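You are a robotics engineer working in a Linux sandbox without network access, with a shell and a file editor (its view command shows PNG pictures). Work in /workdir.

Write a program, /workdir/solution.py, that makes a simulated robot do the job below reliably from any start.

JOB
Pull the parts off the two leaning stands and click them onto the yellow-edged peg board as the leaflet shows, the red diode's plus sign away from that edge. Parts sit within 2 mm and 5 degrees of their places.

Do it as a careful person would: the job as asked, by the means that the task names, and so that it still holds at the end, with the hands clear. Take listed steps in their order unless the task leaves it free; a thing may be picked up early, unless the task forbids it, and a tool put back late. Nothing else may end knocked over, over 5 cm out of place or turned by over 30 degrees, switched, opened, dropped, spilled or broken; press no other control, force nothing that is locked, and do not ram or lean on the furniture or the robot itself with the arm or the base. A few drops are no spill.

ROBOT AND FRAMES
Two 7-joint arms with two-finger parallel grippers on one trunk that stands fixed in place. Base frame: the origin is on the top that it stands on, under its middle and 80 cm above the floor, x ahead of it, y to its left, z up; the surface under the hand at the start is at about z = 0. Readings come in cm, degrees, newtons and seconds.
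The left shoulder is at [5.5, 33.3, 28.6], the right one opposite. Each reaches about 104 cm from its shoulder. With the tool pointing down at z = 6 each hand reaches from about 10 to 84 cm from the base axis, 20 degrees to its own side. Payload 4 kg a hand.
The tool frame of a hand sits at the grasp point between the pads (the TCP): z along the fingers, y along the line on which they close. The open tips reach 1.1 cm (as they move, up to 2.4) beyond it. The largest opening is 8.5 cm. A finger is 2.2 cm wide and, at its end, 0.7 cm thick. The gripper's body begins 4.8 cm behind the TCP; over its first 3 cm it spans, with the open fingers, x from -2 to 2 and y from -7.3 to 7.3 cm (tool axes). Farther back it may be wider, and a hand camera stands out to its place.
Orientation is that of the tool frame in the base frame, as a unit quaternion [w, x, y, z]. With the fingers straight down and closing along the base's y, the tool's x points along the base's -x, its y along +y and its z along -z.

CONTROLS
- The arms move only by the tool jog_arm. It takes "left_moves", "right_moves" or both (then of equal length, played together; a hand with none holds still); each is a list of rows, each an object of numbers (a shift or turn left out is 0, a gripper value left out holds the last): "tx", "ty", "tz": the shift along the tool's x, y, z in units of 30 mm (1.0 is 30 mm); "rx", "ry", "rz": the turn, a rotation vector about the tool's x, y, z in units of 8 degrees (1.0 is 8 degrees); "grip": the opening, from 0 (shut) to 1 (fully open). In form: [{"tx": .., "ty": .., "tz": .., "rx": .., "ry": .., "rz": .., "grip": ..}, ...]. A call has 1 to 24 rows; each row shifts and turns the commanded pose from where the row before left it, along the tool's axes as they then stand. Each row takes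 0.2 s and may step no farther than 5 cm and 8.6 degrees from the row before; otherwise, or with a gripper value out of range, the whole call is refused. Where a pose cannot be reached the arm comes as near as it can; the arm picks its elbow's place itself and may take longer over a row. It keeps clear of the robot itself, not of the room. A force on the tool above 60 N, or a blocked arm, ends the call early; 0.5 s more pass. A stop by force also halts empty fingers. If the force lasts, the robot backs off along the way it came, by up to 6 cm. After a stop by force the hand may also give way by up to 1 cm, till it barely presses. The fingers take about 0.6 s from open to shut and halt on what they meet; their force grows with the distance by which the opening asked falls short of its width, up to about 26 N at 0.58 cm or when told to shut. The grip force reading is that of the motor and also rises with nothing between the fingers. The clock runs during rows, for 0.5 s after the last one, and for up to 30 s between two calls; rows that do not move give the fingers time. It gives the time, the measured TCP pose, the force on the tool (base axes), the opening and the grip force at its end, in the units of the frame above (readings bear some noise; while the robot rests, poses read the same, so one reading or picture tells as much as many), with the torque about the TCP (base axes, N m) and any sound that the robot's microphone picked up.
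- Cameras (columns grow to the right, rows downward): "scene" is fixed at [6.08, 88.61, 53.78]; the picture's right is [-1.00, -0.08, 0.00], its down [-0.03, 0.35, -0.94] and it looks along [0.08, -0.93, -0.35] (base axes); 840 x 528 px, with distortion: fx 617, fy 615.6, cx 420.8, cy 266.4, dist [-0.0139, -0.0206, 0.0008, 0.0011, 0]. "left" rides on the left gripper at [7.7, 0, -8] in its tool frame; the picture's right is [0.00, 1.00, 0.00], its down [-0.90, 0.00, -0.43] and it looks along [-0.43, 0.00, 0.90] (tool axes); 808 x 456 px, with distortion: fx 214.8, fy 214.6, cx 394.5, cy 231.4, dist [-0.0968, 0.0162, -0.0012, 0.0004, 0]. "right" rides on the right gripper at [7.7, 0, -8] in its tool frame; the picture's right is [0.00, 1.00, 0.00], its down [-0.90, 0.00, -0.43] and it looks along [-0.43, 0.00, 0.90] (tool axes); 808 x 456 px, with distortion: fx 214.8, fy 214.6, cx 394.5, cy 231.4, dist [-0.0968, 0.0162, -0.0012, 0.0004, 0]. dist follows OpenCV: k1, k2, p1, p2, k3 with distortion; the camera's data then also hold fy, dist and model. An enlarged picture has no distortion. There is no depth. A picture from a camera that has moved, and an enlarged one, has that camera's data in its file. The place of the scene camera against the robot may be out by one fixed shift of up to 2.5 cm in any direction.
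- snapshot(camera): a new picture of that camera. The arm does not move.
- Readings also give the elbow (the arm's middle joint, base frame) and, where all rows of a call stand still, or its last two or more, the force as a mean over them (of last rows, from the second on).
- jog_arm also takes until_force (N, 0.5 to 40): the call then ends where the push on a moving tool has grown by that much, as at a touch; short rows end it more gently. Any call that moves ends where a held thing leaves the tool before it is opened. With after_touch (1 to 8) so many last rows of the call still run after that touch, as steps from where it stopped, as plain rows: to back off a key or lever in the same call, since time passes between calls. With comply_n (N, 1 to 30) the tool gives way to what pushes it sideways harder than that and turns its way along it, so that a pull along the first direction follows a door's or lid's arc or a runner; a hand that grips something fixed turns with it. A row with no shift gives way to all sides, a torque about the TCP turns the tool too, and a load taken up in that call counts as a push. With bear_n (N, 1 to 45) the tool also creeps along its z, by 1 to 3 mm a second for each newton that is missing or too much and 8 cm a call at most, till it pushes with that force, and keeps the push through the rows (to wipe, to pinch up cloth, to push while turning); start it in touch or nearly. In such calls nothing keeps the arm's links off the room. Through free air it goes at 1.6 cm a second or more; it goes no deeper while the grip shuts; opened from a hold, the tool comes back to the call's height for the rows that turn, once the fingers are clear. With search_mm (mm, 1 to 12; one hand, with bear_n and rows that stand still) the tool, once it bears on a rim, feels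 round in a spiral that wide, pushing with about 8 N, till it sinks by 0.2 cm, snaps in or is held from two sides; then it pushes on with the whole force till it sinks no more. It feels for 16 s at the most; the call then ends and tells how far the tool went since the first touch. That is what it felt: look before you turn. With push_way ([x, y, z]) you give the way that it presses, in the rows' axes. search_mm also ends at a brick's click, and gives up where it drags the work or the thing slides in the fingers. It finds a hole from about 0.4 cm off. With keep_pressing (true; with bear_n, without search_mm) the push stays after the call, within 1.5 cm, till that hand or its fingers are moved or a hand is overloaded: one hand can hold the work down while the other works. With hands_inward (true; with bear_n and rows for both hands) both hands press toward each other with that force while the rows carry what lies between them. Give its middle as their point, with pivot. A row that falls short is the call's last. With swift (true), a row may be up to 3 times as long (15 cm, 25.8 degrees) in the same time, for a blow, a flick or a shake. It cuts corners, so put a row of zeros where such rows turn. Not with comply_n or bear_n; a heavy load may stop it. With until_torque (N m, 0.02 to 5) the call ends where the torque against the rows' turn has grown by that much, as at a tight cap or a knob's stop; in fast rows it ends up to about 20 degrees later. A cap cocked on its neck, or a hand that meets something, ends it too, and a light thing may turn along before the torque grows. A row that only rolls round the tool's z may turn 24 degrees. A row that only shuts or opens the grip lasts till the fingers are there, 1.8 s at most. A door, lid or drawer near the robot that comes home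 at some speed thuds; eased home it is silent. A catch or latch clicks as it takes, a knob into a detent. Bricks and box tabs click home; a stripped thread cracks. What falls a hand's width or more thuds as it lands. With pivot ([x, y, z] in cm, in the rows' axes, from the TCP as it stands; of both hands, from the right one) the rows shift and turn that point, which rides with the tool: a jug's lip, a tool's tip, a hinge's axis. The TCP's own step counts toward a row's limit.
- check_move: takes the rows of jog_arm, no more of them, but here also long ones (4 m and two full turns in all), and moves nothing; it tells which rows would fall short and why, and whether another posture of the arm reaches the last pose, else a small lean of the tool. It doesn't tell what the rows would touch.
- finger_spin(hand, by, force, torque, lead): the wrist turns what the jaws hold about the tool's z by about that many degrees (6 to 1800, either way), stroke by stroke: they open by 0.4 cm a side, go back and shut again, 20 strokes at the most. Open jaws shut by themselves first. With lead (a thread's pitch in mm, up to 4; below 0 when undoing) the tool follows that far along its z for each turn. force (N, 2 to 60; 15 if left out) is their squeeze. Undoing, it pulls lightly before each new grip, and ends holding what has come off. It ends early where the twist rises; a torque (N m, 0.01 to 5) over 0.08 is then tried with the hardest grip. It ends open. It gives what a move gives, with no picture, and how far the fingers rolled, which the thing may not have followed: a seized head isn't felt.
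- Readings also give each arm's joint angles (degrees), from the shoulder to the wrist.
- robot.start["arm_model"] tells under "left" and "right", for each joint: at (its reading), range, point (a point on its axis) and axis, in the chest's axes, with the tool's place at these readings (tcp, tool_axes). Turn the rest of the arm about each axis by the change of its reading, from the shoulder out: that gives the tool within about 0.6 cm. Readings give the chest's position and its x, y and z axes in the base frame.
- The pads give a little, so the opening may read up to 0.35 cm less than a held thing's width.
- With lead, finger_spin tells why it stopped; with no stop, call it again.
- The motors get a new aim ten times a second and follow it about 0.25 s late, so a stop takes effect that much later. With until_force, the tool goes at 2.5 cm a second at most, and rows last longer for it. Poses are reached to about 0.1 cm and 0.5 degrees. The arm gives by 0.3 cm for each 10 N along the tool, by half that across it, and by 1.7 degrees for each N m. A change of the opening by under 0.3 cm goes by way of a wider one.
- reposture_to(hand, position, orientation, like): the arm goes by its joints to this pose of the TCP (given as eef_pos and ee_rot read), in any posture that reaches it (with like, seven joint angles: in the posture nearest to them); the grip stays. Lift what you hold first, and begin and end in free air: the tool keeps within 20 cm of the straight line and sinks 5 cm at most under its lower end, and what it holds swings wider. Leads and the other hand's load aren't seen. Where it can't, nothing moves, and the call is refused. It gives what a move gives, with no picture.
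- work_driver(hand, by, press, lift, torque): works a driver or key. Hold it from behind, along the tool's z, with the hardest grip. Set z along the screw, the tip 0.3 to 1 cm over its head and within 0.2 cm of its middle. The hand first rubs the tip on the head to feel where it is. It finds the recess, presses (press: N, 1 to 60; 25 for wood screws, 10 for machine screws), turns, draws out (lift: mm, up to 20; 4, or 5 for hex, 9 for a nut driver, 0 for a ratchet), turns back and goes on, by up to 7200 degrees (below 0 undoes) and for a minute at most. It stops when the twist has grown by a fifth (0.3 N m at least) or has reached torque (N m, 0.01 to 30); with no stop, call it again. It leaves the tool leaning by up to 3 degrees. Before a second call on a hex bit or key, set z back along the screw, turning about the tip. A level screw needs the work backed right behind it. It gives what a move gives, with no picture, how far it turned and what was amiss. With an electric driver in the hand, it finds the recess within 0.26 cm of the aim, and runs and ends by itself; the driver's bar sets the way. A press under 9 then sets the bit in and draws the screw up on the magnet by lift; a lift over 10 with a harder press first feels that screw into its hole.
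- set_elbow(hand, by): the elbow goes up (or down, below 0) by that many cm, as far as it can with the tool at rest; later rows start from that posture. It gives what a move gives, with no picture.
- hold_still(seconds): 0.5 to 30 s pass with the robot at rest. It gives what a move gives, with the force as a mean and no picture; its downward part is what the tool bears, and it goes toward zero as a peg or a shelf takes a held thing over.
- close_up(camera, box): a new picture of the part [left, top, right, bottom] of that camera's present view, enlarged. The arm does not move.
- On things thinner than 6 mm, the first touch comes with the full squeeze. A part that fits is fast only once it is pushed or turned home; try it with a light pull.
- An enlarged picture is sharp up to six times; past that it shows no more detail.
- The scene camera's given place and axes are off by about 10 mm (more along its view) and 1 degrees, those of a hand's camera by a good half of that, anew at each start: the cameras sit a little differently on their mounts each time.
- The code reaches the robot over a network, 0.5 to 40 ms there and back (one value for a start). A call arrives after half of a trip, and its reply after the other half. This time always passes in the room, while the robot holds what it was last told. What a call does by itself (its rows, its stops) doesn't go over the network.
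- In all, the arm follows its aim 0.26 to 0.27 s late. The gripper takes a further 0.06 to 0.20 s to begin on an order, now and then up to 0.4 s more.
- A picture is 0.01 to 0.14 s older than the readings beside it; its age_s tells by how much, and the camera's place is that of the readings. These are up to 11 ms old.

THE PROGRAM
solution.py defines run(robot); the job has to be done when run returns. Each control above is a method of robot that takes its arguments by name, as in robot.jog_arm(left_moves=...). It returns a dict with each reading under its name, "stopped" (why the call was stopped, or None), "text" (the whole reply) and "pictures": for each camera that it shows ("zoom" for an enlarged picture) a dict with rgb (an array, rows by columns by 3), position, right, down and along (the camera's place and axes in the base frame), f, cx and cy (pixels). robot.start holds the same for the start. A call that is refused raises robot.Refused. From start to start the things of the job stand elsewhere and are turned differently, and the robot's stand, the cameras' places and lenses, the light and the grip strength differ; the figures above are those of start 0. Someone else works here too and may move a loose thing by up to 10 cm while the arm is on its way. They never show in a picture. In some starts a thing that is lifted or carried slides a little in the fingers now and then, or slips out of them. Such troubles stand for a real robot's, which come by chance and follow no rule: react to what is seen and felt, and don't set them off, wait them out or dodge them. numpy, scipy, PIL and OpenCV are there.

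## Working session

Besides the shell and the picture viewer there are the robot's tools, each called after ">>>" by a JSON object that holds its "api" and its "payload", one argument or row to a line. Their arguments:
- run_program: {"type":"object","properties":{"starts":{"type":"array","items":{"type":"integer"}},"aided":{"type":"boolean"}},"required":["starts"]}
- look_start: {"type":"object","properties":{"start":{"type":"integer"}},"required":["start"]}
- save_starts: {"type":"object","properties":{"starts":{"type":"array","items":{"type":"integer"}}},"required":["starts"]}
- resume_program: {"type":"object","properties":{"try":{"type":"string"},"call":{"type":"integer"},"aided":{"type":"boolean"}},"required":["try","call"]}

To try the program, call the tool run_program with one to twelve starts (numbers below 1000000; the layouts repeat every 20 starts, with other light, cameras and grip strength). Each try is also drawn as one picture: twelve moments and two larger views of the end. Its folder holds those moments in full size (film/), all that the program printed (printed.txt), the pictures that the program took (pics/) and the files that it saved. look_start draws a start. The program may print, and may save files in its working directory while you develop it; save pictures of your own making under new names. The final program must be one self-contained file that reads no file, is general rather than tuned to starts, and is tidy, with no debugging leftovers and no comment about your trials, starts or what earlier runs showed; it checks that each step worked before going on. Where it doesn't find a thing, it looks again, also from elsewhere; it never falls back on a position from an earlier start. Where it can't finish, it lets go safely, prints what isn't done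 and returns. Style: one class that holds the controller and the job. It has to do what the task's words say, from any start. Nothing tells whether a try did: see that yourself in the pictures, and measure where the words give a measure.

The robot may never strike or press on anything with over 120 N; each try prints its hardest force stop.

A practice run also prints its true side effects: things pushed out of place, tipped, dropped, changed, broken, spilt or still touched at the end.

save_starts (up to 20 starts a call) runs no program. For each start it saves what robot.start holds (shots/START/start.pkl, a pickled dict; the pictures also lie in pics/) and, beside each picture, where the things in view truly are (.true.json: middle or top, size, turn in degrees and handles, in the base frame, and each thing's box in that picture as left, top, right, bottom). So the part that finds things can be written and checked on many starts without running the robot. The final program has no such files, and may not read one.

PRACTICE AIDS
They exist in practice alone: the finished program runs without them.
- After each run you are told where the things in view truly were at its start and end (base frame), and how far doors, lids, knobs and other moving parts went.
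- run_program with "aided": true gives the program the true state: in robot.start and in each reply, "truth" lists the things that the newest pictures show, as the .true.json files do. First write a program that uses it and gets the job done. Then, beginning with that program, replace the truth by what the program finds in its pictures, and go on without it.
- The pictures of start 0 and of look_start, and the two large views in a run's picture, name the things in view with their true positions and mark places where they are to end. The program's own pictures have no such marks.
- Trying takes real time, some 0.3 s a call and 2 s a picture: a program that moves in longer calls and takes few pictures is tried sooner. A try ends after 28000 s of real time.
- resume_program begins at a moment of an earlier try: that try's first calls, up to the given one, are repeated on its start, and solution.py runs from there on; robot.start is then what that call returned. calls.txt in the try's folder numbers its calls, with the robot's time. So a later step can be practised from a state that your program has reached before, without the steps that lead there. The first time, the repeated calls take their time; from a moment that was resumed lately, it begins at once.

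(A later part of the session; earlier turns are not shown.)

```bash
cd /workdir; sed -n 1,430p src/c_class.py
```

```text
class CircuitBuilder:
    """Works with one hand at a time while the other is parked.

    A plate is a record of a pose and its holes; a part is a record of its name, the face that is up
    (kind), the plate that it lies on and its pose on that plate (place).  The grip of a held part is
    its pose in the tool.
    """

    def __init__(self, robot):
        self.robot, self.state = robot, robot.start
        self.hand = HANDS[1]
        self.aims = {hand: self.tool(hand) for hand in HANDS}
        self.openings = dict.fromkeys(HANDS, FULL_OPENING)
        self.shoulders = {hand: np.add(robot.start["chest position"], robot.start["arm_model"][hand]["point"][0] * (1 - UP))
                          for hand in HANDS}
        self.cameras = {hand: np.linalg.inv(self.tool(hand)) @ camera_pose(robot.start["pictures"][hand])
                        for hand in HANDS}
        self.mounts = {hand: np.eye(4) for hand in HANDS}
        self.parked = set()
        self.table = Record(pose=np.eye(4), holes=None)
        self.board = Record(pose=None, holes=BOARD_HOLES)
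        self.stands, self.leaflet, self.parts = [], None, []
        self.held = self.grasp = self.grip = None
        self.hands = ()  # those whose cameras are calibrated
        self.snapped, self.failures = False, Counter()  # in the present step
        self.trouble = None

    # ------------------------------------------------------------ moving

    def tool(self, hand=None):
        hand = hand or self.hand
        pose = shift(*self.state[hand + "_eef_pos"])
        pose[:3, :3] = Rotation.from_quat(np.roll(self.state[hand + "_ee_rot"], -1)).as_matrix()
        return pose

    def holding(self):
        return -0.9 < self.state[self.hand + "_opening"] - self.grasp.width < 0.4

    def heed(self, reply):
        """Takes in the readings and sounds of a move."""
        self.state = reply
        self.snapped |= "snap" in reply["text"]
        if self.held is not None and not self.holding():
            part, self.held = self.held, None
            self.aims[self.hand] = self.tool()
            part.plate, part.place, part.lost = self.table, self.tool() @ self.grip, True
            raise RuntimeError(f"the {part.name} has slipped out of the fingers")

    def send(self, rows, **options):
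        self.heed(self.robot.jog_arm(**{self.hand + "_moves": rows}, **options))
        return self.state["stopped"]

    def jog(self, poses, trust=0.25, **options):
        """Goes through the poses, and tells if it got there unstopped.

        The rows are steps from the robot's own aim, which cannot be read; the belief about it
        leans toward each reading by the given trust.
        """
        rows = rows_through(self.aims[self.hand], poses)
        for first in range(0, len(rows), 24):
            if self.send(rows[first:first + 24], **options):
                self.aims[self.hand] = self.tool()
                return False
        self.aims[self.hand] = poses[-1] @ nudge(trust * offset(poses[-1], self.tool()))
        return True

    def creep(self, goal, step=0.4, force=10, trust=0.25):
        """Goes straight and slowly to a pose, and tells if it got there without a touch."""
        return self.jog(line(self.aims[self.hand], goal, step), trust, until_force=force)

    def settle(self, goal):
        """Creeps to a pose and works off what friction leaves of the way."""
        for _ in range(4):
            if not self.creep(goal, trust=0.5) or np.linalg.norm(offset(goal, self.tool())[:3]) < 0.07:
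                break

    def set_opening(self, opening):
        if opening != self.openings[self.hand]:
            self.openings[self.hand] = opening
            self.send([{"grip": min(opening / FULL_OPENING, 1)}, {}])

    def things(self, but):
        """The solids that stand for the table, the robot and the things of the job, but for one part."""
        found = [block(np.eye(4), (-200, -200, -50), (200, 200, 0)),
                 rod((0, 0, 0), (0, 0, 4), 4), rod((-8, 0, 8.5), (4, 0, 8.5), 2.8), rod((-1, 0, 8), (-14, 0, 80), 2)]
        found += [rod(shoulder * (1, 1, 0), shoulder + 14 * UP, 4.9) for shoulder in self.shoulders.values()]
        if self.board.pose is not None:
            found.append(block(self.board.pose, (-10.3, -11, -2), (10.3, 10.4, SEAT)))
        if len(self.stands) < 2:
            found.append(block(np.eye(4), (-200, -200, 0), (200, 200, 17)))
        if self.leaflet is None:
            found.append(block(np.eye(4), (52, -200, 0), (200, 200, 25)))
        else:
            found.append(block(self.leaflet, (-40, 0, -20), (40, 30.5, 0.5)))
        for stand in self.stands:
            found += [block(stand.pose, (-7, -11.5, -1.3), (7, 11.3, SEAT)), block(stand.pose, (-4.7, -11, -8), (4.7, 11, 0)),
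                      block(level(stand.pose), (-7, -10.2, -2), (7, 10.2, 0.5 - BOARD_HEIGHT))]
        for part in self.parts:
            if part is not but and not part.lost:
                kind, pose = part.kind, pose_of(part)
                found += [block(pose, (*-kind.half, 0), (*kind.half, THICK)), block(pose, *kind.bump)]
        return found

    def outskirts(self):
        """The spaces beyond the stands, where things lie that are no part of the job."""
        return [block(shift(0, y + np.copysign(37, y - self.board.pose[1, 3]), 0), (-200, -27, -5), (200, 27, 7))
                for y in (stand.pose[1, 3] for stand in self.stands)]

    def solids(self, but):
        """All that a hand has to keep clear of, but for one part; it may enter the outskirts to fetch a part."""
        poses = np.array([pose_of(part) for part in self.parts if not part.lost])
        return self.things(but) + [space for space in self.outskirts() if not within(poses, [space]).any()]

    def in_open(self, hand, poses, shape, solids):
        """For each pose, whether the hand may move freely there."""
        return self.room(hand, poses, shape, [*solids, LOW_THINGS, *self.outskirts()]) > TRAVEL_GAP

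    def shape(self):
        """The outline of the working hand and what it holds."""
        if self.held is None:
            return hand_shape(self.openings[self.hand])
        return np.r_[hand_shape(self.grasp.width), part_shape(self.held.kind, self.grip)]

    def room(self, hand, poses, shape, solids):
        """For each pose, the gap around the hand; -inf where it is out of reach."""
        room, reached = np.full(len(poses), -np.inf), in_reach(self.shoulders[hand], poses)
        room[reached] = gaps(poses[reached], shape, solids)
        return room

    def exits(self, hand, pose, shape, solids):
        """Poses in the open that a straight shift from a pose leads to: the nearest few at each height."""
        least = min(0, gaps(pose[None], shape, solids)[0]) - 0.05
        found = []
        for height in (0, 2, 4, 7, 10, 14, 19, 25):
            ends = nudge(np.c_[ASIDE, np.full(len(ASIDE), height), np.zeros((len(ASIDE), 3))]) @ pose
            ends = ends[self.in_open(hand, ends, shape, solids)]
            found += islice((end for end in ends[:12]
                             if self.room(hand, line(pose, end, 0.7), shape, solids).min() > least), 3)
        return found

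    def routes(self, start, goal):
        """Free ways between poses, the shortest first: a slow leg out, a swing in the open, a slow leg in."""
        shape, solids = self.shape(), self.solids(self.held)
        roll = self.state[self.hand + "_joint angles"][6]
        step = offset(start, goal)
        if np.linalg.norm(step[:3]) < 9 and np.linalg.norm(step[3:]) < 0.25:
            least = min(0, *gaps(np.array([start, goal]), shape, solids)) - 0.05
            if self.room(self.hand, line(start, goal, 0.7), shape, solids).min() > least:
                yield [line(start, goal, 0.5)]
        pairs = product(self.exits(self.hand, start, shape, solids), self.exits(self.hand, goal, shape, solids))
        for a, b in sorted(pairs, key=lambda pair: np.linalg.norm(np.diff(np.array([start, *pair, goal])[:, :3, 3], axis=0), axis=1) @ (1.5, 1, 1.5)):
            middle = swing(self.shoulders[self.hand], a, b, roll)
            if self.in_open(self.hand, middle, shape, solids).all():
                yield [line(start, a, 0.8), middle, line(b, goal, 0.8)]

    def confirmed(self, legs):
        """Whether the robot itself finds all of a route in reach."""
        poses = np.concatenate([leg[::-1][::len(leg) // 7 + 1][::-1] for leg in legs])
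        rows = rows_through(self.aims[self.hand], poses)
        return "fall short" not in self.robot.check_move(**{self.hand + "_moves": rows})["text"]

    def follow(self, goal):
        """Takes the best route to a pose, and tells if there was one."""
        for legs in islice(self.routes(self.aims[self.hand], goal), 0, 16, 3):
            if self.confirmed(legs):
                for index, leg in enumerate(legs):
                    if np.abs(offset(self.aims[self.hand], leg[-1])).max() < 0.01:
                        continue
                    if not (self.jog(leg) if index == 1 else self.jog(leg, until_force=12)):
                        raise RuntimeError(f"the {self.hand} hand was stopped on its way: {self.state['stopped']}")
                    if index == 1:
                        self.heed(self.robot.set_elbow(hand=self.hand, by=30))
                return True
        return False

    def hub(self, toward, reach=41, height=32):
        """An upright pose on the way from the shoulder to a point, with the wrist unwound."""
        shoulder = self.shoulders[self.hand]
        bearing = np.degrees(np.arctan2(toward[1] - shoulder[1], toward[0] - shoulder[0]))
        return shift(*shoulder[:2], height) @ turn("z", bearing) @ shift(reach, 0, 0) @ turn("z", 180) @ DOWN

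    def reposture(self, goal):
        """Goes by the joints from one high pose to another, and ends with the elbow up and the wrist unwound if it can."""
        rotation = np.roll(Rotation.from_matrix(goal[:3, :3]).as_quat(), 1)
        move = dict(hand=self.hand, position=goal[:3, 3].tolist(), orientation=rotation.tolist())
        try:
            reply = self.robot.reposture_to(**move, like=joint_angles(self.shoulders[self.hand], goal[None])[0].tolist())
        except self.robot.Refused:
            self.note("REFUSED posture")
            reply = self.robot.reposture_to(**move, like=list(self.state[self.hand + "_joint angles"]))
        self.heed(reply)
        self.aims[self.hand] = goal

    def rise(self):
        """Brings the hand to a height where it may move by its joints."""
        pose = self.aims[self.hand]
        if not (pose[2, 3] > 27 or self.follow(self.hub(pose[:, 3]))
                or self.creep(shift(0, 0, 32 - pose[2, 3]) @ pose, 1)):
            raise RuntimeError(f"the {self.hand} hand finds no way up")

    def travel(self, goal):
        """Goes to a pose, if need be by way of a hub, and tells if it got there; a load stays near the board."""
        if self.follow(goal):
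            return True
        if self.held is not None:
            for point in np.linspace(self.board.pose[:2, 3], self.aims[self.hand][:2, 3], 3):
                reach = np.clip(np.linalg.norm(point - self.shoulders[self.hand][:2]), 27, 60)
                if self.follow(self.hub(point, reach, 23)) and self.follow(goal):
                    return True
        self.rise()
        self.reposture(self.hub(goal[:, 3]))
        return self.follow(goal)

    def approach(self, goal, back):
        """Goes to the open pose next to a goal that lies most nearly so far back along the tool."""
        shape, solids, ideal = self.shape(), self.solids(self.held), goal @ shift(0, 0, -back)
        room = self.room(self.hand, line(goal, ideal, 0.7), shape, solids)
        ends = [ideal] if room.min() > 0 and room[-1] > TRAVEL_GAP else self.exits(self.hand, goal, shape, solids)
        if not ends or not self.travel(min(ends, key=lambda end: np.linalg.norm(end - ideal))):
            raise RuntimeError(f"the {self.hand} hand finds no way to {goal[:3, 3].round(1)}")

    def close_in(self, goal):
        if not self.follow(goal):
            raise RuntimeError(f"the {self.hand} hand cannot reach {goal[:3, 3].round(1)}")

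    def park(self):
        if self.hand not in self.parked:
            self.rise()
            self.reposture(self.hub(self.shoulders[self.hand] * (2, 1.3, 1)))
            self.parked.add(self.hand)

    def use(self, hand, toward):
        """Parks the other hand and turns this one toward a point."""
        if hand != self.hand or hand in self.parked:
            self.park()
            self.hand = hand
            self.parked.discard(hand)
            self.reposture(self.hub(toward))

    # ------------------------------------------------------------ looking

    def snapshot(self):
        return make_view(self.robot.snapshot(camera=self.hand)["pictures"][self.hand], self.mounts[self.hand])

    def zoom(self, pose, half):
        """An enlarged view of a patch of a plane."""
        lens = make_view(self.robot.start["pictures"][self.hand], np.eye(4))
        lens.pose = self.tool() @ self.cameras[self.hand] @ self.mounts[self.hand]
        pixels = project(lens, transform(pose, grid((-half[0], half[0]), (-half[1], half[1])).reshape(-1, 3)))
        size = np.array(lens.rgb.shape[1::-1])
        box = np.r_[np.clip(pixels.min(0), 0, size - 60), np.clip(pixels.max(0), 60, size)]
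        picture = self.robot.close_up(camera=self.hand, box=box.astype(int).tolist())["pictures"]["zoom"]
        return make_view(picture, self.mounts[self.hand])

    def viewpoints(self, target):
        """Open poses from which the camera faces a plane, and how poor and far each is."""
        lean, bearing, roll, away = np.array(list(product((0, 15, 30, 45), range(0, 360, 45), range(0, 360, 30),
                                                          (30, 38, 48)))).T
        turns = Rotation.from_euler("ZYZ", np.c_[bearing, lean, roll - bearing], degrees=True).as_rotvec()
        sights, solids = target @ nudge(np.c_[0 * turns, turns]), self.solids(self.held)
        poses = sights @ DOWN @ nudge(np.c_[-self.cameras[self.hand][:3, 3] - away[:, None] * UP, 0 * turns])
        way = offset(self.aims[self.hand], poses)
        hidden = gaps(sights, np.array([(0, 0, z, 0.2 * z) for z in range(5, 30, 4)]), solids) < 0
        costs = ((lean / 22) ** 2 + (away - 30) / 8 + np.linalg.norm(way[:, :3], axis=1) / 40 + 5 * hidden
                 + np.linalg.norm(way[:, 3:], axis=1) / 3 + strain(self.shoulders[self.hand], poses))
        free = self.in_open(self.hand, poses, self.shape() + (0, 0, 0, 1), solids)
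        return poses[free], costs[free]

    def looks(self, target, count):
        """Goes to one viewpoint of a plane after another, each with the camera elsewhere."""
        poses, costs = self.viewpoints(target)
        ways = unit((poses @ self.cameras[self.hand] - target)[:, :3, 3])
        for _ in range(min(count, len(poses))):
            best = costs.argmin()
            costs += 4 * np.exp(-6 * ((ways - ways[best]) ** 2).sum(1)) + kinship(poses[best], poses)
            if self.travel(poses[best]):
                yield poses[best]

    def find_board(self):
        """Looks for the board by its yellow edge, first from where the hand is."""
        around = self.board.pose if self.board.pose is not None else shift(*AHEAD)
        for _ in chain([None], self.looks(around, 4)):
            for guess in board_guesses(self.snapshot()):
                view = self.zoom(guess, (12, 12))
                fit = find_plate(view, guess, BOARD_HOLES)
                if fit and has_yellow_edge(view, fit.pose):
                    self.board.pose = fit.pose
                    return True
        return False

    def calibrate(self):
        """Finds how the hand's camera is mounted from views of the board; returns wide views taken meanwhile."""
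        poses, costs = self.viewpoints(self.board.pose)
        axes, seen, wide = poses[:, :3, :3], [], []
        for _ in range(min(12, len(poses))):
            sets = np.array([axes] + [np.broadcast_to(turned, axes.shape) for turned, _, _ in seen])
            spread = sets - sets.mean(0)
            gain = np.linalg.slogdet(np.einsum("snij,snik->njk", spread, spread) + 0.05 * np.eye(3))[1]
            best = (gain - 0.3 * costs).argmax()
            costs += 20 * kinship(poses[best], poses) ** 8
            if not self.travel(poses[best]):
                continue
            view = self.zoom(self.board.pose, (12, 12))
            fit = find_plate(view, self.board.pose, BOARD_HOLES)
            if fit and has_yellow_edge(view, fit.pose):
                seen.append((axes[best], view.stated, fit.marks))
                wide.append(self.snapshot())
                self.mounts[self.hand], self.board.pose, miss = fit_mount(seen, fit.pose)
                if miss > 0.06:  # the board has been moved between the views
                    seen, self.board.pose = [], fit.pose
                if len(seen) == 4:
                    return [Record(**{**vars(view), "pose": view.stated @ self.mounts[self.hand]}) for view in wide]
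            elif self.find_board():
                seen = []
        return None

    def find_leaflet(self, views):
        """Adds two views of the space behind the board to the given ones, and returns the leaflet's plane."""
        near = shift(self.board.pose[0, 3] + 19, self.board.pose[1, 3], 0) @ turn("z", -90) @ turn("x", LEAFLET_TILT)
        views = views + [self.snapshot() for _ in islice(self.looks(near @ shift(0, 9, 0), 5), 2)]
        return fit_leaflet(views, self.board.pose)

    def find_stand(self, side):
        """Looks for a stand to one side of the board; returns its plate and a view of it."""
        near = shift(self.board.pose[0, 3] - 4, self.board.pose[1, 3] + 22 * side, STAND_HEIGHT)
        for _ in self.looks(near @ turn("z", -90) @ turn("x", STAND_TILT), 4):
            for guess in stand_guesses(self.snapshot(), near[:, 3], self.leaflet):
                if all(np.linalg.norm(offset(guess, stand.pose)[:3]) > 12 for stand in self.stands):
                    stand = Record(pose=guess, holes=STAND_HOLES, views=[])
                    if self.view_stand(stand):
                        return stand
        raise RuntimeError("a stand is not to be seen")

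    def view_stand(self, stand):
        view = self.zoom(stand.pose, (8, 12))
        fit = find_plate(view, stand.pose, STAND_HOLES)
        if fit:
            stand.pose = fit.pose
            stand.views.append((view, fit.pose))
        return fit is not None

    def take_stock(self):
        """Lists the parts that the views of the stands show, and tells if all are there."""
        self.parts = []
        pegs = nudge(np.c_[lattice(9, 15).reshape(-1, 3) / 2 + SEAT * UP, np.zeros((135, 3))])
        for name, kind in KINDS.items():
            wanted, seen = sum(step[0] == name for step in CIRCUIT), []
            for stand, heading in product(self.stands, range(0, 360, 90)):
                for view, pose in stand.views:
                    places = pegs @ turn("z", heading)
                    seen += [(score, stand, np.linalg.inv(pose) @ read_heading([view], kind, pose @ place))
                             for score, place in zip(likeness(view, kind, pose @ places, 0.2), places) if score > 0.9]
            for _, stand, place in sorted(seen, key=lambda entry: -entry[0]):
                if wanted and self.unoccupied(kind, stand.pose @ place):
                    self.parts.append(Record(name=name, kind=kind, plate=stand, place=place, fast=False, lost=False))
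                    wanted -= 1
        return len(self.parts) == len(CIRCUIT)

    def unoccupied(self, kind, pose):
        """Whether a part at a pose would be clear of the listed parts."""
        others = [block(pose_of(part), (*-part.kind.half, -0.3), (*part.kind.half, 0.4)) for part in self.parts]
        return not others or gaps(pose[None], part_shape(kind, np.eye(4)), others)[0] > 0

    def survey(self):
        """Finds the board, the leaflet, the stands and the parts on them."""
        self.stands, self.leaflet, self.parts = [], None, []
        self.use("left", AHEAD)
        views = self.find_board() and self.calibrate()
        if not views:
            raise RuntimeError("the board is not to be seen")
        self.leaflet = self.find_leaflet(views)
        self.note("LEAFLET", self.leaflet)
        for side in (1, -1):
            self.stands.append(self.find_stand(side))
        looks = [self.looks(stand.pose, 3) for stand in self.stands]
        for index in (1, 0) * 3:
            if self.take_stock():
                break
            if next(looks[index], None) is not None:
                self.view_stand(self.stands[index])
        for name in (Counter(step[0] for step in CIRCUIT) - Counter(part.name for part in self.parts)).elements():
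            self.parts.append(Record(name=name, kind=KINDS[name], plate=self.stands[0], place=np.eye(4),
                                     fast=False, lost=True))
        self.use("right", self.board.pose[:, 3])
        self.hands = HANDS if self.calibrate() else HANDS[:1]

    def refit(self, view, plate):
        """Refines a plate's pose from a view, and tells if it still lies where it was."""
        expected = level(plate.pose) if plate is self.board else plate.pose
        fit = fit_plate(view, expected, plate.holes, 0.6, (0.3, 0.3, 0.15, 0.4, 0.4, 1.5))
        if not fit or fit.count < 5:
            return False
        move = offset(plate.pose, recentre(view, fit.pose, plate.holes))
        if np.linalg.norm(move[:3]) > 0.6 or np.linalg.norm(move[3:]) > 0.04:
            return False
        plate.pose = fit.pose
        return True

    def check_part(self, part):
        """Refines the pose of a part that lies before the hand, and tells if it is there."""
        view = self.zoom(pose_of(part), (7.5, 6))
        leeway = LOOSE
        if part.plate.holes and self.refit(view, part.plate):
            leeway = (0.15, 0.15, 0.03, 0.3, 0.3, 2)
        expected = pose_of(part)
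        pose, score = spot_part(view, part.kind, expected, leeway)
        self.note("check", part.name, dv(expected, pose), round(score, 2))
        if score > 0.45:
            part.place = np.linalg.inv(part.plate.pose) @ pose
        return score > 0.45

    def check_grip(self, view):
        """Measures how the held part sits in the hand."""
        tool = view.stated @ np.linalg.inv(self.cameras[self.hand])
        expected = tool @ np.linalg.inv(self.grasp.pose)
        if self.grasp.lengthwise:
            pose, score = spot_part(view, self.held.kind, expected, (0.1, 0.5, 0.25, 5, 1.5, 2), (1, 2, 3))
        else:
            pose, score = spot_part(view, self.held.kind, expected, (0.5, 0.1, 0.25, 1.5, 4, 1.5), (0, 2, 4))
        self.note("grip", dv(expected, pose), round(score, 2))
        if score > 0.3:
            self.grip = np.linalg.inv(tool) @ pose
        return score > 0.3

    def has_room(self, kind, pose):
        """Whether a part at a pose would lie outside all that is known to be solid."""
        spine = pose @ nudge([(x, 0, THICK / 2, 0, 0, 0) for x in np.linspace(-1, 1, 9) * (kind.half[0] - 0.5)])
        return within(spine, self.things(None)).sum() < 3
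```

```bash
cd /workdir; sed -n 431,836p src/c_class.py
```

```text
    def guesses(self, views, kind, middle):
        """The likeliest few poses of a stray part near a point."""
        known = [(part.kind, pose_of(part)) for part in self.parts
                 if not part.lost and kind.tone in (part.kind.tone, "light")]
        views = [without(view, known) for view in views]
        planes = [shift(*middle[:2], z - kind.bump[0][2]) for z in (0, 1.5)]
        planes += [stand.pose @ shift(0, 0, 0.3) for stand in self.stands
                   if np.linalg.norm(stand.pose[:2, 3] - middle[:2]) < 25]
        poses = [pose for view, plane in product(views, planes) for pose in sweep(view, kind, plane, 16)]
        poses.sort(key=lambda pose: -sum(likeness(view, kind, pose[None], reach)[0]
                                         for view, reach in product(views, (0.2, 0.4))))
        found = []
        for pose in poses:
            if len(found) < 4 and all(np.linalg.norm((pose - other)[:3, 3]) > 1.5 for other in found):
                found += [pose] * int(self.has_room(kind, pose))
        return found

    def best_fit(self, views, guesses):
        """Of guesses (kind and pose) at a stray part, the score, kind and pose of that which the views bear out.

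        A find in the outskirts may be another kit's part, and so never counts as sure.
        """
        fits = [(kind, *home_in(views, kind, pose)) for kind, pose in guesses]
        fits = [(score * (SURE if within(pose[None], self.outskirts())[0] else 1), kind, pose)
                for kind, pose, score in fits if self.has_room(kind, pose)]
        return max(fits, key=itemgetter(0), default=UNSEEN)

    def ground(self, pose):
        """The plane on which a stray part lies, brought to its place."""
        under = [stand.pose for stand in self.stands if (np.abs(offset(stand.pose, pose)[:3]) < (7, 12, 2)).all()]
        plane = np.array(under[0] if under else np.eye(4))
        plane[:3, 3] = pose[:3, 3]
        return plane

    def look_for(self, step, place):
        """Looks round a place for the step's stray part, then closely; returns its score, kind and pose."""
        faces = FACES[step[0]]
        views = [self.zoom(place, (15, 15)) for _ in self.looks(place, 3)]
        if len(views) < 2:
            return UNSEEN
        guesses = [(kind, pose) for kind in faces for pose in self.guesses(views, kind, place[:3, 3])]
        score, kind, pose = self.best_fit(views, guesses + [(faces[0], self.board.pose @ seats(step)[0])])
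        self.note("SEARCH", step[0], place, score, kind and kind.roll, pose)
        if score < 0.45:
            return UNSEEN
        views = [self.zoom(pose, (faces[0].half[0] + 4, 7.5)) for _ in self.looks(self.ground(pose), 3)]
        if len(views) < 2:
            return UNSEEN
        score, kind, pose = self.best_fit(views, product(faces, [pose @ shift(x, 0, 0) for x in (0, PITCH, -PITCH)]))
        if score and kind.roll != 90:
            kind, pose = read_face(views, step[0], pose)
        return score, kind, pose

    def search(self, part, step):
        """Looks for a lost part, first where it was lost, and notes how it lies."""
        last = shift(*pose_of(part)[:2, 3], 2)
        plates = [plate.pose for plate in (self.board, *self.stands)]
        places = [last, *plates, *(shift(plate[0, 3] + x, plate[1, 3], 1) for plate in plates for x in (-17, 15))]
        places.sort(key=lambda place: np.linalg.norm((place - last)[:2, 3]))
        best = UNSEEN
        for hand, place in product(sorted(self.hands, key=lambda hand: hand != self.hand), places):
            self.use(hand, place[:, 3])
            best = max(best, self.look_for(step, place), key=itemgetter(0))
            if best[0] > SURE:
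                break
        score, kind, pose = best
        if score < 0.6:
            raise LookupError(f"the {part.name} is nowhere to be seen")
        self.note("FOUND", score, kind.roll, pose, self.true(part.name, pose))
        # A part that lies rolled is gripped half upright, so that the lower finger clears the ground.
        lie = np.linalg.inv(self.ground(pose)) @ pose
        part.place = pose @ turn("x", -0.4 * np.degrees(np.arctan2(lie[2, 1], lie[2, 2])))
        part.kind, part.plate, part.lost = kind, self.table, False

    # ------------------------------------------------------------ planning

    def grasp_costs(self, hand, grasp, poses, lift, solids, squeeze=SQUEEZE):
        """For a part at each of many poses, what it costs to have it in a grasp there; inf if that cannot be."""
        shape, tools = hand_shape(grasp.opening), poses @ grasp.pose
        room = self.room(hand, tools, shape, solids)
        free = room > -squeeze
        room[free] = np.minimum(room[free], self.room(hand, poses[free] @ shift(0, 0, lift) @ grasp.pose, shape, solids))
        costs = 6 * strain(self.shoulders[hand], tools) + 400 * np.clip(-room, 0, 1)
        costs[free] += 25 * np.clip(0.8 - gaps(tools[free], bulk(grasp.opening), solids), 0, 1)
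        return np.where(room > -squeeze, costs, np.inf)

    def seat_costs(self, step, hand, grasp, solids):
        costs = self.grasp_costs(hand, grasp, self.board.pose @ seats(step), HOVER, solids)
        return costs + 30 * (grasp.tilt < -20) + LAST_RESORT * (grasp.gap < 0)

    def sites(self, kind, solids):
        """Free poses for a part: on the table before and behind the board, and aslant on the board's pegs."""
        x, y = self.board.pose[:2, 3]
        poses = [shift(along, y + aside, 0) @ turn("z", heading) for along, aside, heading
                 in product(np.arange(10, x + 30, 2.5), range(-12, 13, 3), range(0, 360, 30))]
        poses += [self.board.pose @ shift(*hole + PEG_TOP * UP) @ turn("z", heading)
                  for hole, heading in product(lattice(4, 4).reshape(-1, 3), range(45, 360, 90))]
        poses = np.array(poses) @ shift(0, 0, -kind.bump[0][2])
        return poses[gaps(poses, part_shape(kind, shift(0, 0, 1.6)), solids) > 1.5]

    def onward_costs(self, step, sites, solids):
        """What it costs to bring a part from each site to the step's seat."""
        ways = sorted(((grasp.cost + self.seat_costs(step, hand, grasp, solids).min(), hand, grasp)
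                       for hand in self.hands for grasp in grasps(KINDS[step[0]])), key=itemgetter(0))
        onward = [cost + self.grasp_costs(hand, grasp, sites, 4, solids) for cost, hand, grasp in ways[:10]]
        distances = np.linalg.norm((sites - self.board.pose)[:, :2, 3], axis=1)
        return np.min(onward, 0).clip(max=LAST_RESORT) + 0.3 * distances + 100 * (sites[:, 2, 3] > 0)

    def picks(self, name, solids):
        """The ways to have a part of a kind in hand, each with its cost, the cheapest first."""
        if self.held is not None:
            return [(0, self.held, self.hand, self.grasp)]
        loose = [part for part in self.parts if part.name == name and not part.fast]
        loose = [part for part in loose if part.plate.holes != STAND_HOLES][:1] or loose
        poses = np.array([pose_of(part) for part in loose])
        squeeze = SQUEEZE if loose[0].plate.holes == STAND_HOLES else STRAY_SQUEEZE
        found = [(cost + grasp.cost + 4 * (hand != self.hand) + self.penalty(hand, grasp), part, hand, grasp)
                 for hand, grasp in product(self.hands, grasps(loose[0].kind))
                 for cost, part in zip(self.grasp_costs(hand, grasp, poses, PULL, solids, squeeze), loose)
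                 if cost < np.inf]
        return sorted(found, key=itemgetter(0))

    def penalty(self, hand, grasp):
        return 40 * self.failures[hand, grasp.key] ** 2

    def passable(self, part, hand, grasp, end):
        """Whether a hand with a part gets out into the open from where it picks it and from where it leaves it."""
        shape = np.r_[hand_shape(grasp.width), part_shape(part.kind, np.linalg.inv(grasp.pose))]
        poses = [end @ shift(0, 0, HOVER)] + [pose_of(part) @ shift(0, 0, PULL)] * (self.held is None)
        return all(self.exits(hand, pose @ grasp.pose, shape, self.solids(part)) for pose in poses)

    def plan(self, step):
        """The cheapest way to a step's seat: a part, a hand, a grasp, and a site to regrip at or None."""
        picks = self.picks(step[0], self.solids(self.held))
        solids, plans = self.solids(picks[0][1] if picks else None), []
        for cost, part, hand, grasp in picks:
            if part.kind.roll:
                if self.held is not None or self.passable(part, hand, grasp, pose_of(part)):
                    self.note("plan flip", round(cost), hand, grasp.key)
                    return part, hand, grasp, None
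                continue
            costs = cost + self.seat_costs(step, hand, grasp, solids)
            costs += self.penalty(hand, grasp) * (self.held is not None)
            plans.append((costs.min(), part, hand, grasp, self.board.pose @ seats(step)[costs.argmin()], False))
        for regrip in (False, True) if plans else ():
            if regrip:
                sites = self.sites(KINDS[step[0]], solids)
                onward = self.onward_costs(step, sites, solids)
                for cost, part, hand, grasp in picks[:10] if len(sites) else []:
                    costs = cost + REGRIP_COST + onward + self.grasp_costs(hand, grasp, sites, 4, solids)
                    plans += [(costs[i], part, hand, grasp, sites[i], True) for i in costs.argsort()[:3]]
            for cost, part, hand, grasp, end, aside in sorted(plans, key=itemgetter(0)):
                if cost < (np.inf if regrip else picks[0][0] + REGRIP_COST) and self.passable(part, hand, grasp, end):
                    self.note("plan", step, round(cost), hand, grasp.key, pose_of(part), end if aside else "")
                    return part, hand, grasp, end if aside else None
        raise RuntimeError(f"no {step[0]} can be brought to its seat")

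    # ------------------------------------------------------------ handling

    def grab(self, part, grasp, shut=0.0):
        """Closes the fingers on a part, toward the given opening."""
        def over(height):
            return pose_of(part) @ shift(0, 0, height) @ grasp.pose

        self.set_opening(grasp.opening)
        self.approach(over(PULL), 4.5)
        if not self.check_part(part):
            part.lost = True
            raise RuntimeError(f"the {part.name} is not where it was")
        self.close_in(over(PULL))
        self.settle(over(PULL))
        self.creep(over(0), 0.2, 6)
        self.note("at", dv(over(0), self.tool()))
        self.grasp = grasp
        self.set_opening(shut)
        self.note("closed", self.state[self.hand + "_opening"], round(grasp.width, 2), self.state[self.hand + "_force"])
        if not self.holding():
            self.set_opening(grasp.opening)
            self.creep(over(PULL))
            part.lost = part.plate.holes != STAND_HOLES
            raise RuntimeError(f"the fingers missed the {part.name}")
        self.held, self.grip = part, np.linalg.inv(grasp.pose)

    def pick(self, part, hand, grasp):
        self.use(hand, pose_of(part)[:, 3])
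        self.grab(part, grasp)
        if not self.creep(pose_of(part) @ shift(0, 0, PULL) @ grasp.pose, 0.25, 20):
            raise RuntimeError(f"the {part.name} does not come off")

    def meet(self, goals, costs=0):
        """Goes to the easiest of some poses high over the board."""
        self.parked.discard(self.hand)
        if not any(map(self.travel, goals[np.argsort(strain(self.shoulders[self.hand], goals) + costs)])):
            raise RuntimeError(f"the {self.hand} hand cannot meet the other one")

    def take_over(self, part, pose, fingers):
        """Gently grips a part that the other hand holds out at about a pose, beside that hand's fingers, if any."""
        self.meet(pose @ EITHER_WAY @ shift(0, 0, 10) @ DOWN)
        view = self.zoom(pose, (7.5, 4))
        pose, _ = max((spot_part(view, kind, pose, LOOSE) for kind in FACES[part.name][:2]), key=itemgetter(1))
        part.plate, (part.kind, part.place) = self.table, read_face([view], part.name, pose)
        taken = None if fingers is None else offset(part.place, fingers)[0]
        hold = 0 if taken is None else taken - np.copysign(HANDS_APART, taken)
        self.note("handover", part.kind.roll, pose, taken, hold)
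        grasp = min((make_grasp(KINDS[part.name], heading, hold, 0, DEEP_GAP) for heading in (0, 180)),
                    key=lambda grasp: np.linalg.norm(offset(self.tool(), part.place @ grasp.pose)[3:]))
        self.grab(part, grasp, grasp.width - 0.3)

    def hand_over(self):
        """Passes the held part to the other hand, which so gets it by another face."""
        part, giver, taker = self.held, self.hand, HANDS[self.hand == HANDS[0]]
        kind, given = part.kind, self.grasp
        x, y, lean = MEETING_DISTANCE, self.board.pose[1, 3], np.sign(self.shoulders[taker][1]) * kind.roll / 2
        meeting = shift(x, y, MEETING_HEIGHT) @ turn("z", np.degrees(np.arctan2(y, x)) / 2)
        goals = meeting @ turn("x", lean) @ EITHER_WAY @ shift(0, 0, -kind.axis) @ np.linalg.inv(self.grip)
        awaited = make_grasp(KINDS[part.name], 0, 0, 0, DEEP_GAP)
        other = meeting @ turn("x", -lean) @ shift(0, 0, -THICK / 2) @ awaited.pose
        room = gaps(goals, bulk(given.width), [block(other, ball[:3], ball[:3], ball[3]) for ball in bulk(awaited.opening)])
        self.note("meeting room", room)
        self.meet(goals, 20 * np.clip(0.5 - room, 0, None))
        self.check_grip(self.zoom(self.tool() @ self.grip, (7.5, 4)))
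        grip = self.grip
        middle = self.tool() @ grip @ shift(0, 0, kind.axis)
        pose = max((middle @ turn("x", roll) @ shift(0, 0, -THICK / 2) for roll in (kind.roll, -kind.roll)),
                   key=lambda pose: pose[:3, 2] @ self.shoulders[taker])
        fingers = None if given.lengthwise else self.tool() @ np.linalg.inv(given.pose) @ shift(given.hold, 0, 0)
        self.hand, self.held = taker, None
        if self.attempt(self.take_over, part, pose, fingers):
            leaving, staying = giver, taker
        else:
            leaving, staying = taker, giver
            self.grasp, self.grip, part.kind, part.lost = given, grip, kind, False
        self.hand, self.held = leaving, None
        self.set_opening(min(self.state[leaving + "_opening"] + 1.5, FULL_OPENING))
        self.hand = staying
        self.set_opening(0)
        self.hand = leaving
        self.creep(self.aims[leaving] @ shift(0, 0, -9), 1)
        self.attempt(self.park)
        self.hand, self.held = staying, part
        if staying == giver:
            raise self.trouble

    def release(self, plate, place):
        """Lets go of the held part and draws back from it."""
        part, self.held = self.held, None
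        part.plate, part.place = plate, place
        self.set_opening(self.grasp.opening - 0.1)
        self.creep(shift(0, 0, 1.6) @ self.aims[self.hand], force=15)

    def put_down(self, site):
        def over(height):
            return site @ shift(0, 0, height) @ np.linalg.inv(self.grip)

        self.approach(over(PULL), 3)
        self.check_grip(self.zoom(self.tool() @ self.grip, (5, 4)))
        self.close_in(over(PULL))
        self.creep(over(-0.3), 0.15, 4)
        self.note("down", dv(site, self.tool() @ self.grip))
        self.release(self.table, site)

    def bear(self, **options):
        """Presses straight down on what the hand touches."""
        self.send([{}, {}], bear_n=PRESS_FORCE, push_way=(-self.tool()[2, :3]).tolist(), **options)
        self.aims[self.hand] = self.tool()

    def insert(self, seat):
        """Pushes the held part down at a pose, feeling round it if need be, and tells if it went in."""
        def over(height):
            return seat @ shift(0, 0, height) @ np.linalg.inv(self.grip)

        self.settle(over(0.7))
        self.creep(over(-0.6), 0.12, 7)
        self.note("pressed", dv(seat, self.tool() @ self.grip), self.state[self.hand + "_force"], self.snapped)
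        if not self.snapped:
            self.bear(search_mm=5)
            self.note("searched", dv(seat, self.tool() @ self.grip), self.state[self.hand + "_force"], self.snapped)
        miss = offset(seat, self.tool() @ self.grip)
        return self.snapped or (miss[2] < 0.2 and np.linalg.norm(miss[:2]) < 0.4)

    def tap(self, part):
        """Presses a part that lies in its seat home with the shut fingers."""
        def over(height):
            return pose_of(part) @ shift(0, 0, height) @ self.grasp.pose

        top = part.kind.bump[1][2] + tip_reach(0) - tip_reach(self.grasp.width)
        self.close_in(over(top + 0.5))
        self.set_opening(0)
        self.creep(over(0), 0.2, 4)
        self.bear()
        self.note("tapped", dv(over(0), self.tool()), self.state[self.hand + "_force"])
        self.creep(over(top + 0.5), force=15)

    def press_on(self, step):
        """Clicks the held part onto its seat."""
        def hover():
            return self.board.pose @ seat @ shift(0, 0, HOVER) @ np.linalg.inv(self.grip)

        part = self.held
        seat = seats(step)[self.seat_costs(step, self.hand, self.grasp, self.solids(part)).argmin()]
        for _ in range(2):
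            self.approach(hover(), 4.5)
            if not self.refit(self.zoom(self.board.pose, (12, 12)), self.board):
                raise RuntimeError("the board is not where it was")
            self.close_in(hover())
            view = self.zoom(self.board.pose @ seat @ shift(0, 0, 1), (8, 8))
            if self.refit(view, self.board):
                break
            self.note("REFIT failed")
        self.check_grip(view)
        seated = self.board.pose @ seat @ np.linalg.inv(self.grip)
        if gaps(seated[None], bulk(self.grasp.width), self.solids(part))[0] < 0:
            self.note("NO LEAN")
            self.grip[:3, :3] = self.grasp.pose[:3, :3].T  # no room to lean the hand; the press rights the part
        if not self.insert(self.board.pose @ seat):
            self.creep(hover(), force=20)
            raise RuntimeError(f"the {part.name} does not go into its seat")
        self.release(self.board, seat)
        if not self.snapped:
            self.tap(part)
        self.approach(self.aims[self.hand], 4)
        part.lost = not (self.snapped and self.check_part(part))
        if part.lost:
            raise RuntimeError(f"the {part.name} does not click on")

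    # ------------------------------------------------------------ the job

    def recover(self):
        """Draws back into the open and looks where the board is now."""
        if self.held is None and self.openings[self.hand] == 0:
            self.set_opening(self.grasp.opening)
        self.approach(self.aims[self.hand], 4)
        if not self.find_board():
            raise RuntimeError("the board is not to be seen")

    def is_done(self, step):
        """Whether a part has clicked and is seen in the step's seat; if so, it is noted as fast."""
        for part, seat in product(self.parts, seats(step)):
            if self.snapped and part.name == step[0] and part is not self.held and not part.lost:
                if np.linalg.norm(offset(self.board.pose @ seat, pose_of(part)) * (1, 1, 1, 2, 2, 4)) < 0.7:
                    part.plate, part.place, part.fast = self.board, seat, True
                    return True
        return False

    def advance(self, step):
        """Brings a part one move nearer to the step's seat."""
        for part in self.parts:
            if part.lost and part.name == step[0]:
                return self.search(part, step)
        part, hand, grasp, site = self.plan(step)
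        self.failures[hand, grasp.key] += 1
        if self.held is None:
            self.pick(part, hand, grasp)
        if part.kind.roll:
            self.hand_over()
        elif site is None:
            self.press_on(step)
        else:
            self.put_down(site)
            part.lost = grasp.gap < 0 or self.failures.total() > 1  # after a flip or a failure, see anew how it lies
        self.failures[hand, grasp.key] -= 1

    def attempt(self, action, *arguments):
        """Does something that may go wrong, and tells if it went well."""
        try:
            action(*arguments)
        except (RuntimeError, ValueError, cv2.error, self.robot.Refused) as trouble:
            self.note("TROUBLE", repr(trouble) if not isinstance(trouble, (ValueError, cv2.error)) else traceback.format_exc())
            self.trouble = trouble
            return False
        return True

    def do_step(self, step):
        self.snapped, self.failures, well = False, Counter(), True
        for _ in range(ATTEMPTS):
            well = self.attempt(self.advance, step) if well else self.attempt(self.recover)
            if self.is_done(step):
                return
        raise RuntimeError(f"the {step[0]} could not be put on ({self.trouble})")

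    def lay_aside(self):
        """Lays the held part on the free table or, failing that, on whatever is below it."""
        solids = self.solids(self.held)
        sites = self.sites(self.held.kind, solids)
        for index in self.grasp_costs(self.hand, self.grasp, sites, 4, solids).argsort()[:3]:
            if self.held is not None:
                self.attempt(self.put_down, sites[index])
        if self.held is not None:
            self.creep(shift(0, 0, -self.tool()[2, 3]) @ self.aims[self.hand], force=4)
            self.release(self.table, self.tool() @ self.grip)

    def build(self):
        """Does the job, or else says what is left of it; either way the hands end empty and parked."""
        steps = list(CIRCUIT)
        try:
            if not any(self.attempt(self.survey) for _ in range(3)):
                raise RuntimeError(self.trouble)
            while steps:
                self.do_step(steps[0])
                steps.pop(0)
        except (RuntimeError, LookupError) as trouble:
            print(f"Stopped: {trouble}. Not on the board: {', '.join(step[0] for step in steps)}.")
        if self.held is not None:
            self.attempt(self.lay_aside)
        self.attempt(self.park)
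```

```bash
cd /workdir; cat src/x_dev.py; cat e5.py; cat ev.sh; cat off.py; cat t31.py
```

```text
import pickle, time, traceback, sys, copy
np.set_printoptions(precision=2, suppress=True, linewidth=200)
def six(T):
    return np.r_[T[:3,3],Rotation.from_matrix(T[:3,:3]).as_euler('ZYX',degrees=True)].round(2)
def dv(a,b):
    v=offset(a,b);return np.r_[v[:3],np.degrees(v[3:])].round(2)
class Spy:
    def __init__(s,robot,log,start=None):
        s.r=robot;s.start=start or robot.start;s.Refused=robot.Refused;s.log=log;s.n=0;s.truth=None;s.low=99;s.t=0;s.spent={}
    def __getattr__(s,name):
        def call(**kw):
            s.n+=1
            t=time.time();r=getattr(s.r,name)(**kw);s.spent[name]=round(s.spent.get(name,0)+time.time()-t,1)
            if 't' in r: s.t=r['t']
            if name=='snapshot': s.truth=r.get('truth')
            extra=[l for l in r['text'].split('\n') if not l.startswith(('left','right','chest','head','t:'))]
            if name=='check_move':
                if 'fall short' in r['text']: s.log('  CHECK',r['text'][:200].replace('\n',' '))
            elif name not in('snapshot','close_up'):
                if name=='reposture_to': s.log('  reposture',np.round(kw['like']).astype(int),np.round(r[kw['hand']+'_joint angles']).astype(int))
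                s.low=min(s.low,r['left_elbow'][2],r['right_elbow'][2])
                extra=[(e[:e.index(' (')]+' touch' if 'by as much as was asked' in e else e[:250]) for e in extra if e and 'mean' not in e]
                if extra: s.log('  %s'%name,extra)
            return r
        return call
class Dev(CircuitBuilder):
    def __init__(s,robot,start=None):
        s.lines=open('log.txt','w');s.views=[];s.saved={}
        super().__init__(Spy(robot,s.note,start));s.t0=time.time();s.state=robot.start
    def note(s,*a):
        if a[0] in('TROUBLE','REFIT failed'): s.wanted=getattr(s,'wanted',set())|set(range(s.robot.n-12,s.robot.n+6))
        print('[%d %.0f %s]'%(s.robot.n,s.robot.t,s.hand[0]),*[six(x) if getattr(x,'shape',0)==(4,4) else x for x in a],file=s.lines,flush=True)
    def keep(s,v):
        f=sys._getframe(2)
        s.views.append(dict({k:x for k,x in vars(v).items() if k not in('grey','tones')},tag=f.f_code.co_name,hand=s.hand,n=s.robot.n,board=s.board.pose,stands=[x.pose for x in s.stands],grip=s.grip,held=s.held and s.held.name,
            camera=s.cameras[s.hand],parts=[(p.name,p.plate.pose@p.place) for p in s.parts if p is not s.held and not p.lost],roll=s.held and s.held.kind.roll,opening=s.openings[s.hand],truth=s.robot.truth));return v
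    def snapshot(s): return s.keep(super().snapshot())
    def zoom(s,*a): return s.keep(super().zoom(*a))
    def save(s):
        old=[getattr(x,'views',None) for x in s.stands]
        for x in s.stands: x.views=[]
        s.saved[s.robot.n]=pickle.dumps({k:v for k,v in vars(s).items() if k not in('robot','lines','views','saved','state','t0','L')})
        for x,o in zip(s.stands,old): x.views=o
    def send(s,*a,**k):
        return super().send(*a,**k)
    def follow(s,goal):
        ok=super().follow(goal)
        s.note('follow',sys._getframe(1).f_code.co_name,goal,ok and np.round(s.state[s.hand+'_joint angles']).astype(int),ok and dv(goal,s.tool())[:3]);return ok
    def true(s,name,pose):
        T=s.robot.snapshot(camera=s.hand).get('truth') or []
        T=[t for t in T if t['name'].startswith(name)]
        if T:
            t=min(T,key=lambda t:np.linalg.norm(t['centre']-pose[:3,3]));return 'true',offset(pose,shift(*t['centre']))[:3],t['yaw'],t['tilt']
    def calibrate(s):
        r=super().calibrate();s.note('mount',dv(np.eye(4),s.mounts[s.hand]),s.board.pose);return r
def run(robot):
    if 'RESUME' in globals():
        L=pickle.load(open('/workdir/runs/%s/log.pkl'%RESUME[0],'rb'))
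        d=Dev(robot,L['start'] if 'start' in L else pickle.load(open('/workdir/shots/%s/start.pkl'%RESUME[0].split('start')[1],'rb')))
        if 'saved' in L: vars(d).update(pickle.loads(L['saved'][RESUME[1]]))
        d.L=L;d.robot.n=RESUME[1]
    else: d=Dev(robot)
    try: MAIN(d)
    except BaseException:
        d.note(traceback.format_exc());print(traceback.format_exc()[-400:])
    d.note('end: real %.0f s, lowest elbow %.0f'%(time.time()-d.t0,d.robot.low),d.robot.spent,'cpu',round(time.process_time()))
    pickle.dump(dict(views=[v for v in d.views if v['n'] in getattr(d,'wanted',())],mounts=d.mounts,board=d.board.pose,stands=[x.pose for x in d.stands],leaflet=d.leaflet,saved=d.saved,start=dict(d.robot.start)),open('log.pkl','wb'))
class Drop(Dev):
    P=0.6
    def do_step(s,step):
        if not hasattr(s,'rng'): s.rng=np.random.default_rng(int(s.board.pose[0,3]*1000))
        s.due=s.rng.uniform()<s.P; s.when=s.rng.choice([0,1,1,1,2])
        super().do_step(step)
    def jog(s,poses,trust=0.25,**o):
        f=sys._getframe(1)
        if s.held is not None and getattr(s,'due',0) and f.f_code.co_name=='follow' and f.f_locals['index']>=s.when:
            s.due=False
            rows=rows_through(s.aims[s.hand],poses[:s.rng.integers(len(poses))+1])
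            for r in rows[-2:]: r['grip']=min(1,(s.grasp.width+1.2)/8.5)
            for i in range(0,len(rows),24): s.state=s.robot.jog_arm(**{s.hand+'_moves':rows[i:i+24]})
            s.note('DROP',s.held.name,s.tool()@s.grip)
            s.send([{'grip':0},{},{},{}])
        return super().jog(poses,trust,**o)
def MAIN(d):
    d.__class__=Drop
    d.build()
#!/bin/bash
# ev.sh RUN [pattern]: compact event list
grep -E "${2:-TROUBLE|SEARCH|FOUND|DROP|searched|tapped|end:|Error|no side|plan flip}" /workdir/runs/$1/log.txt | sed -E 's/(\.[0-9]{2})[0-9]+/\1/g; s/np.float64//; s/ +/ /g; s/\[ /[/g; s/array//; s/^\[([0-9]+) [0-9]+ (.)\]/\1\2/; s/SEARCH ([a-z ]+) \[[^]]*\]/SEARCH \1/' | cut -c1-${3:-130} | awk '{k=$0; sub(/^[^ ]+ /,"",k); if (c[k]++<2) print}'
from t4 import *
import truth
class Stub:
    Refused=KeyError
    def __init__(s,start): s.start=start
class Off(CircuitBuilder):
    def __init__(s,n):
        st=pickle.load(open(f'shots/{n}/start.pkl','rb'));super().__init__(Stub(st));s.out=[];s.state=dict(st)
        t=truth.load(n);g=lambda n:[x for x in t if x['name']==n]
        b=g('yellow-edged peg board')[0];s.board.pose=shift(*b['centre'][:2],1.08)@turn('z',b['yaw'])@shift(0,.35,0)
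        ll=sorted(g('long link'),key=lambda x:x['centre'][1])[0];r=g('resistor card')[0]
        s.stands=[Record(pose=shift(*x['centre'][:2],8.6)@turn('z',x['yaw'])@shift(dx,0,0)@turn('z',-90)@turn('x',38),holes=STAND_HOLES) for x,dx in((ll,3.75),(r,-5.05))]
        lf=g('leaflet')
        for f in glob.glob('runs/032_start%d/log.txt'%(80+n)):
            import re;c,yaw=eval(re.search(r'LOOK.*?\] (\[\(.*\)\])',open(f).read()).group(1))[0];lf=[dict(centre=c,yaw=yaw)]
        L=shift(*lf[0]['centre'][:2],0)@turn('z',lf[0]['yaw']) if lf else shift(max(b['centre'][0]+26,53),b['centre'][1],0)@turn('z',-90)
        s.leaflet=L@shift(0,-9.65,0)@turn('x',62)
        s.parts=[Record(name=n,kind=KINDS[n],plate=s.stands[si],place=src_place(c,r),fast=False,lost=False) for n,si,c,r in SRC]
        s.cost=0;s.hands=HANDS;s.len=0;s.hubs=0;s.high=0
    def note(s,*a):
        if a[0]=='plan': s.cost=a[2]
        if a[0]=='TROUBLE': s.out.append('TROUBLE %s'%a[1])
    def find_board(s): return True
    def at(s,T):
        s.aims[s.hand]=T;s.state[s.hand+'_joint angles']=joint_angles(s.shoulders[s.hand],T[None])[0]
    def tool(s,hand=None):
        return s.aims[hand or s.hand] if hasattr(s,'aims') else super().tool(hand)
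    def reposture(s,g):
        s.at(g)
        if s.held: s.out.append('HUB!')
    def follow(s,goal):
        for legs in s.routes(s.aims[s.hand],goal):
            if s.held: s.high=max(s.high,max(l[:,2,3].max() for l in legs))
            s.at(goal);return True
        s.out.append('(nf)');return False
    def creep(s,goal,*a,**k): s.at(goal);return True
    def set_opening(s,o): s.openings[s.hand]=o
    def holding(s): return True
    def check_part(s,p): return True
    def check_grip(s,v): return True
    def zoom(s,*a): return None
    def refit(s,*a): return True
    def settle(s,g): s.at(g)
    def press_on(s,step):
        c=s.creep
        def creep(goal,*a,**k): s.snapped=True;return c(goal)
        s.creep=creep;super().press_on(step);s.creep=c
    def plan(s,step):
        part,hand,g,site=super().plan(step)
        s.out.append('%s:%s%s%d%s=%d%s'%(step[0][:3],hand[0],'L' if g.lengthwise else '',g.tilt,'o' if g.cost-max(.5*g.tilt,-1.2*g.tilt)>20 else '',s.cost,'' if site is None else '>T(%d,%d)'%tuple(site[:2,3])))
        return part,hand,g,site
if __name__=='__main__':
  for n in map(int,sys.argv[1:]):
    t=time.time();o=Off(n)
    try:
        for step in CIRCUIT: o.do_step(step)
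    except RuntimeError as e: o.out.append('FAIL '+str(e))
    print(n,' '.join(o.out),'high %.0f'%o.high,'%.0fs'%(time.time()-t),flush=True)
# offline hand-over reach test
from off import *
class O3(Off):
    def take_over(s,part,pose,fingers):
        s.meet([pose @ turn("z", h) @ shift(0, 0, 10) @ DOWN for h in (0, 180)])
        part.plate,part.kind,part.place=s.table,KINDS[part.name],pose
        g=min((make_grasp(KINDS[part.name],h,2.7,0,DEEP_GAP) for h in(0,180)),key=lambda g:np.linalg.norm(offset(s.tool(),part.place@g.pose)[3:]))
        s.grab(part,g);s.out.append(str(joint_angles(s.shoulders[s.hand],s.tool()[None])[0].round().astype(int)[3:]))
rng=np.random.default_rng(int(sys.argv[1]))
for n in map(int,sys.argv[1:]):
  for k in range(4):
    o=O3(n);o.parked={'left'};o.at(o.hub((30,-30)));step=CIRCUIT[[0,1,4,11][k]]
    part=[p for p in o.parts if p.name==step[0]][0];part.lost=True
    part.kind=FACES[step[0]][1+(k>1 and rng.uniform()<.5)]
    sites=o.sites(part.kind,o.solids(None));part.plate,part.place,part.lost=o.table,sites[rng.integers(len(sites))],False
    o.hand='left';o.at(o.hub((10,45)));o.hand='right'
    t=time.time()
    try: o.do_step(step)
    except RuntimeError as e: o.out.append('FAIL '+str(e))
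    print(n,part.place[:2,3].round(),' '.join(o.out)[:260],'%.0fs'%(time.time()-t),flush=True)
```

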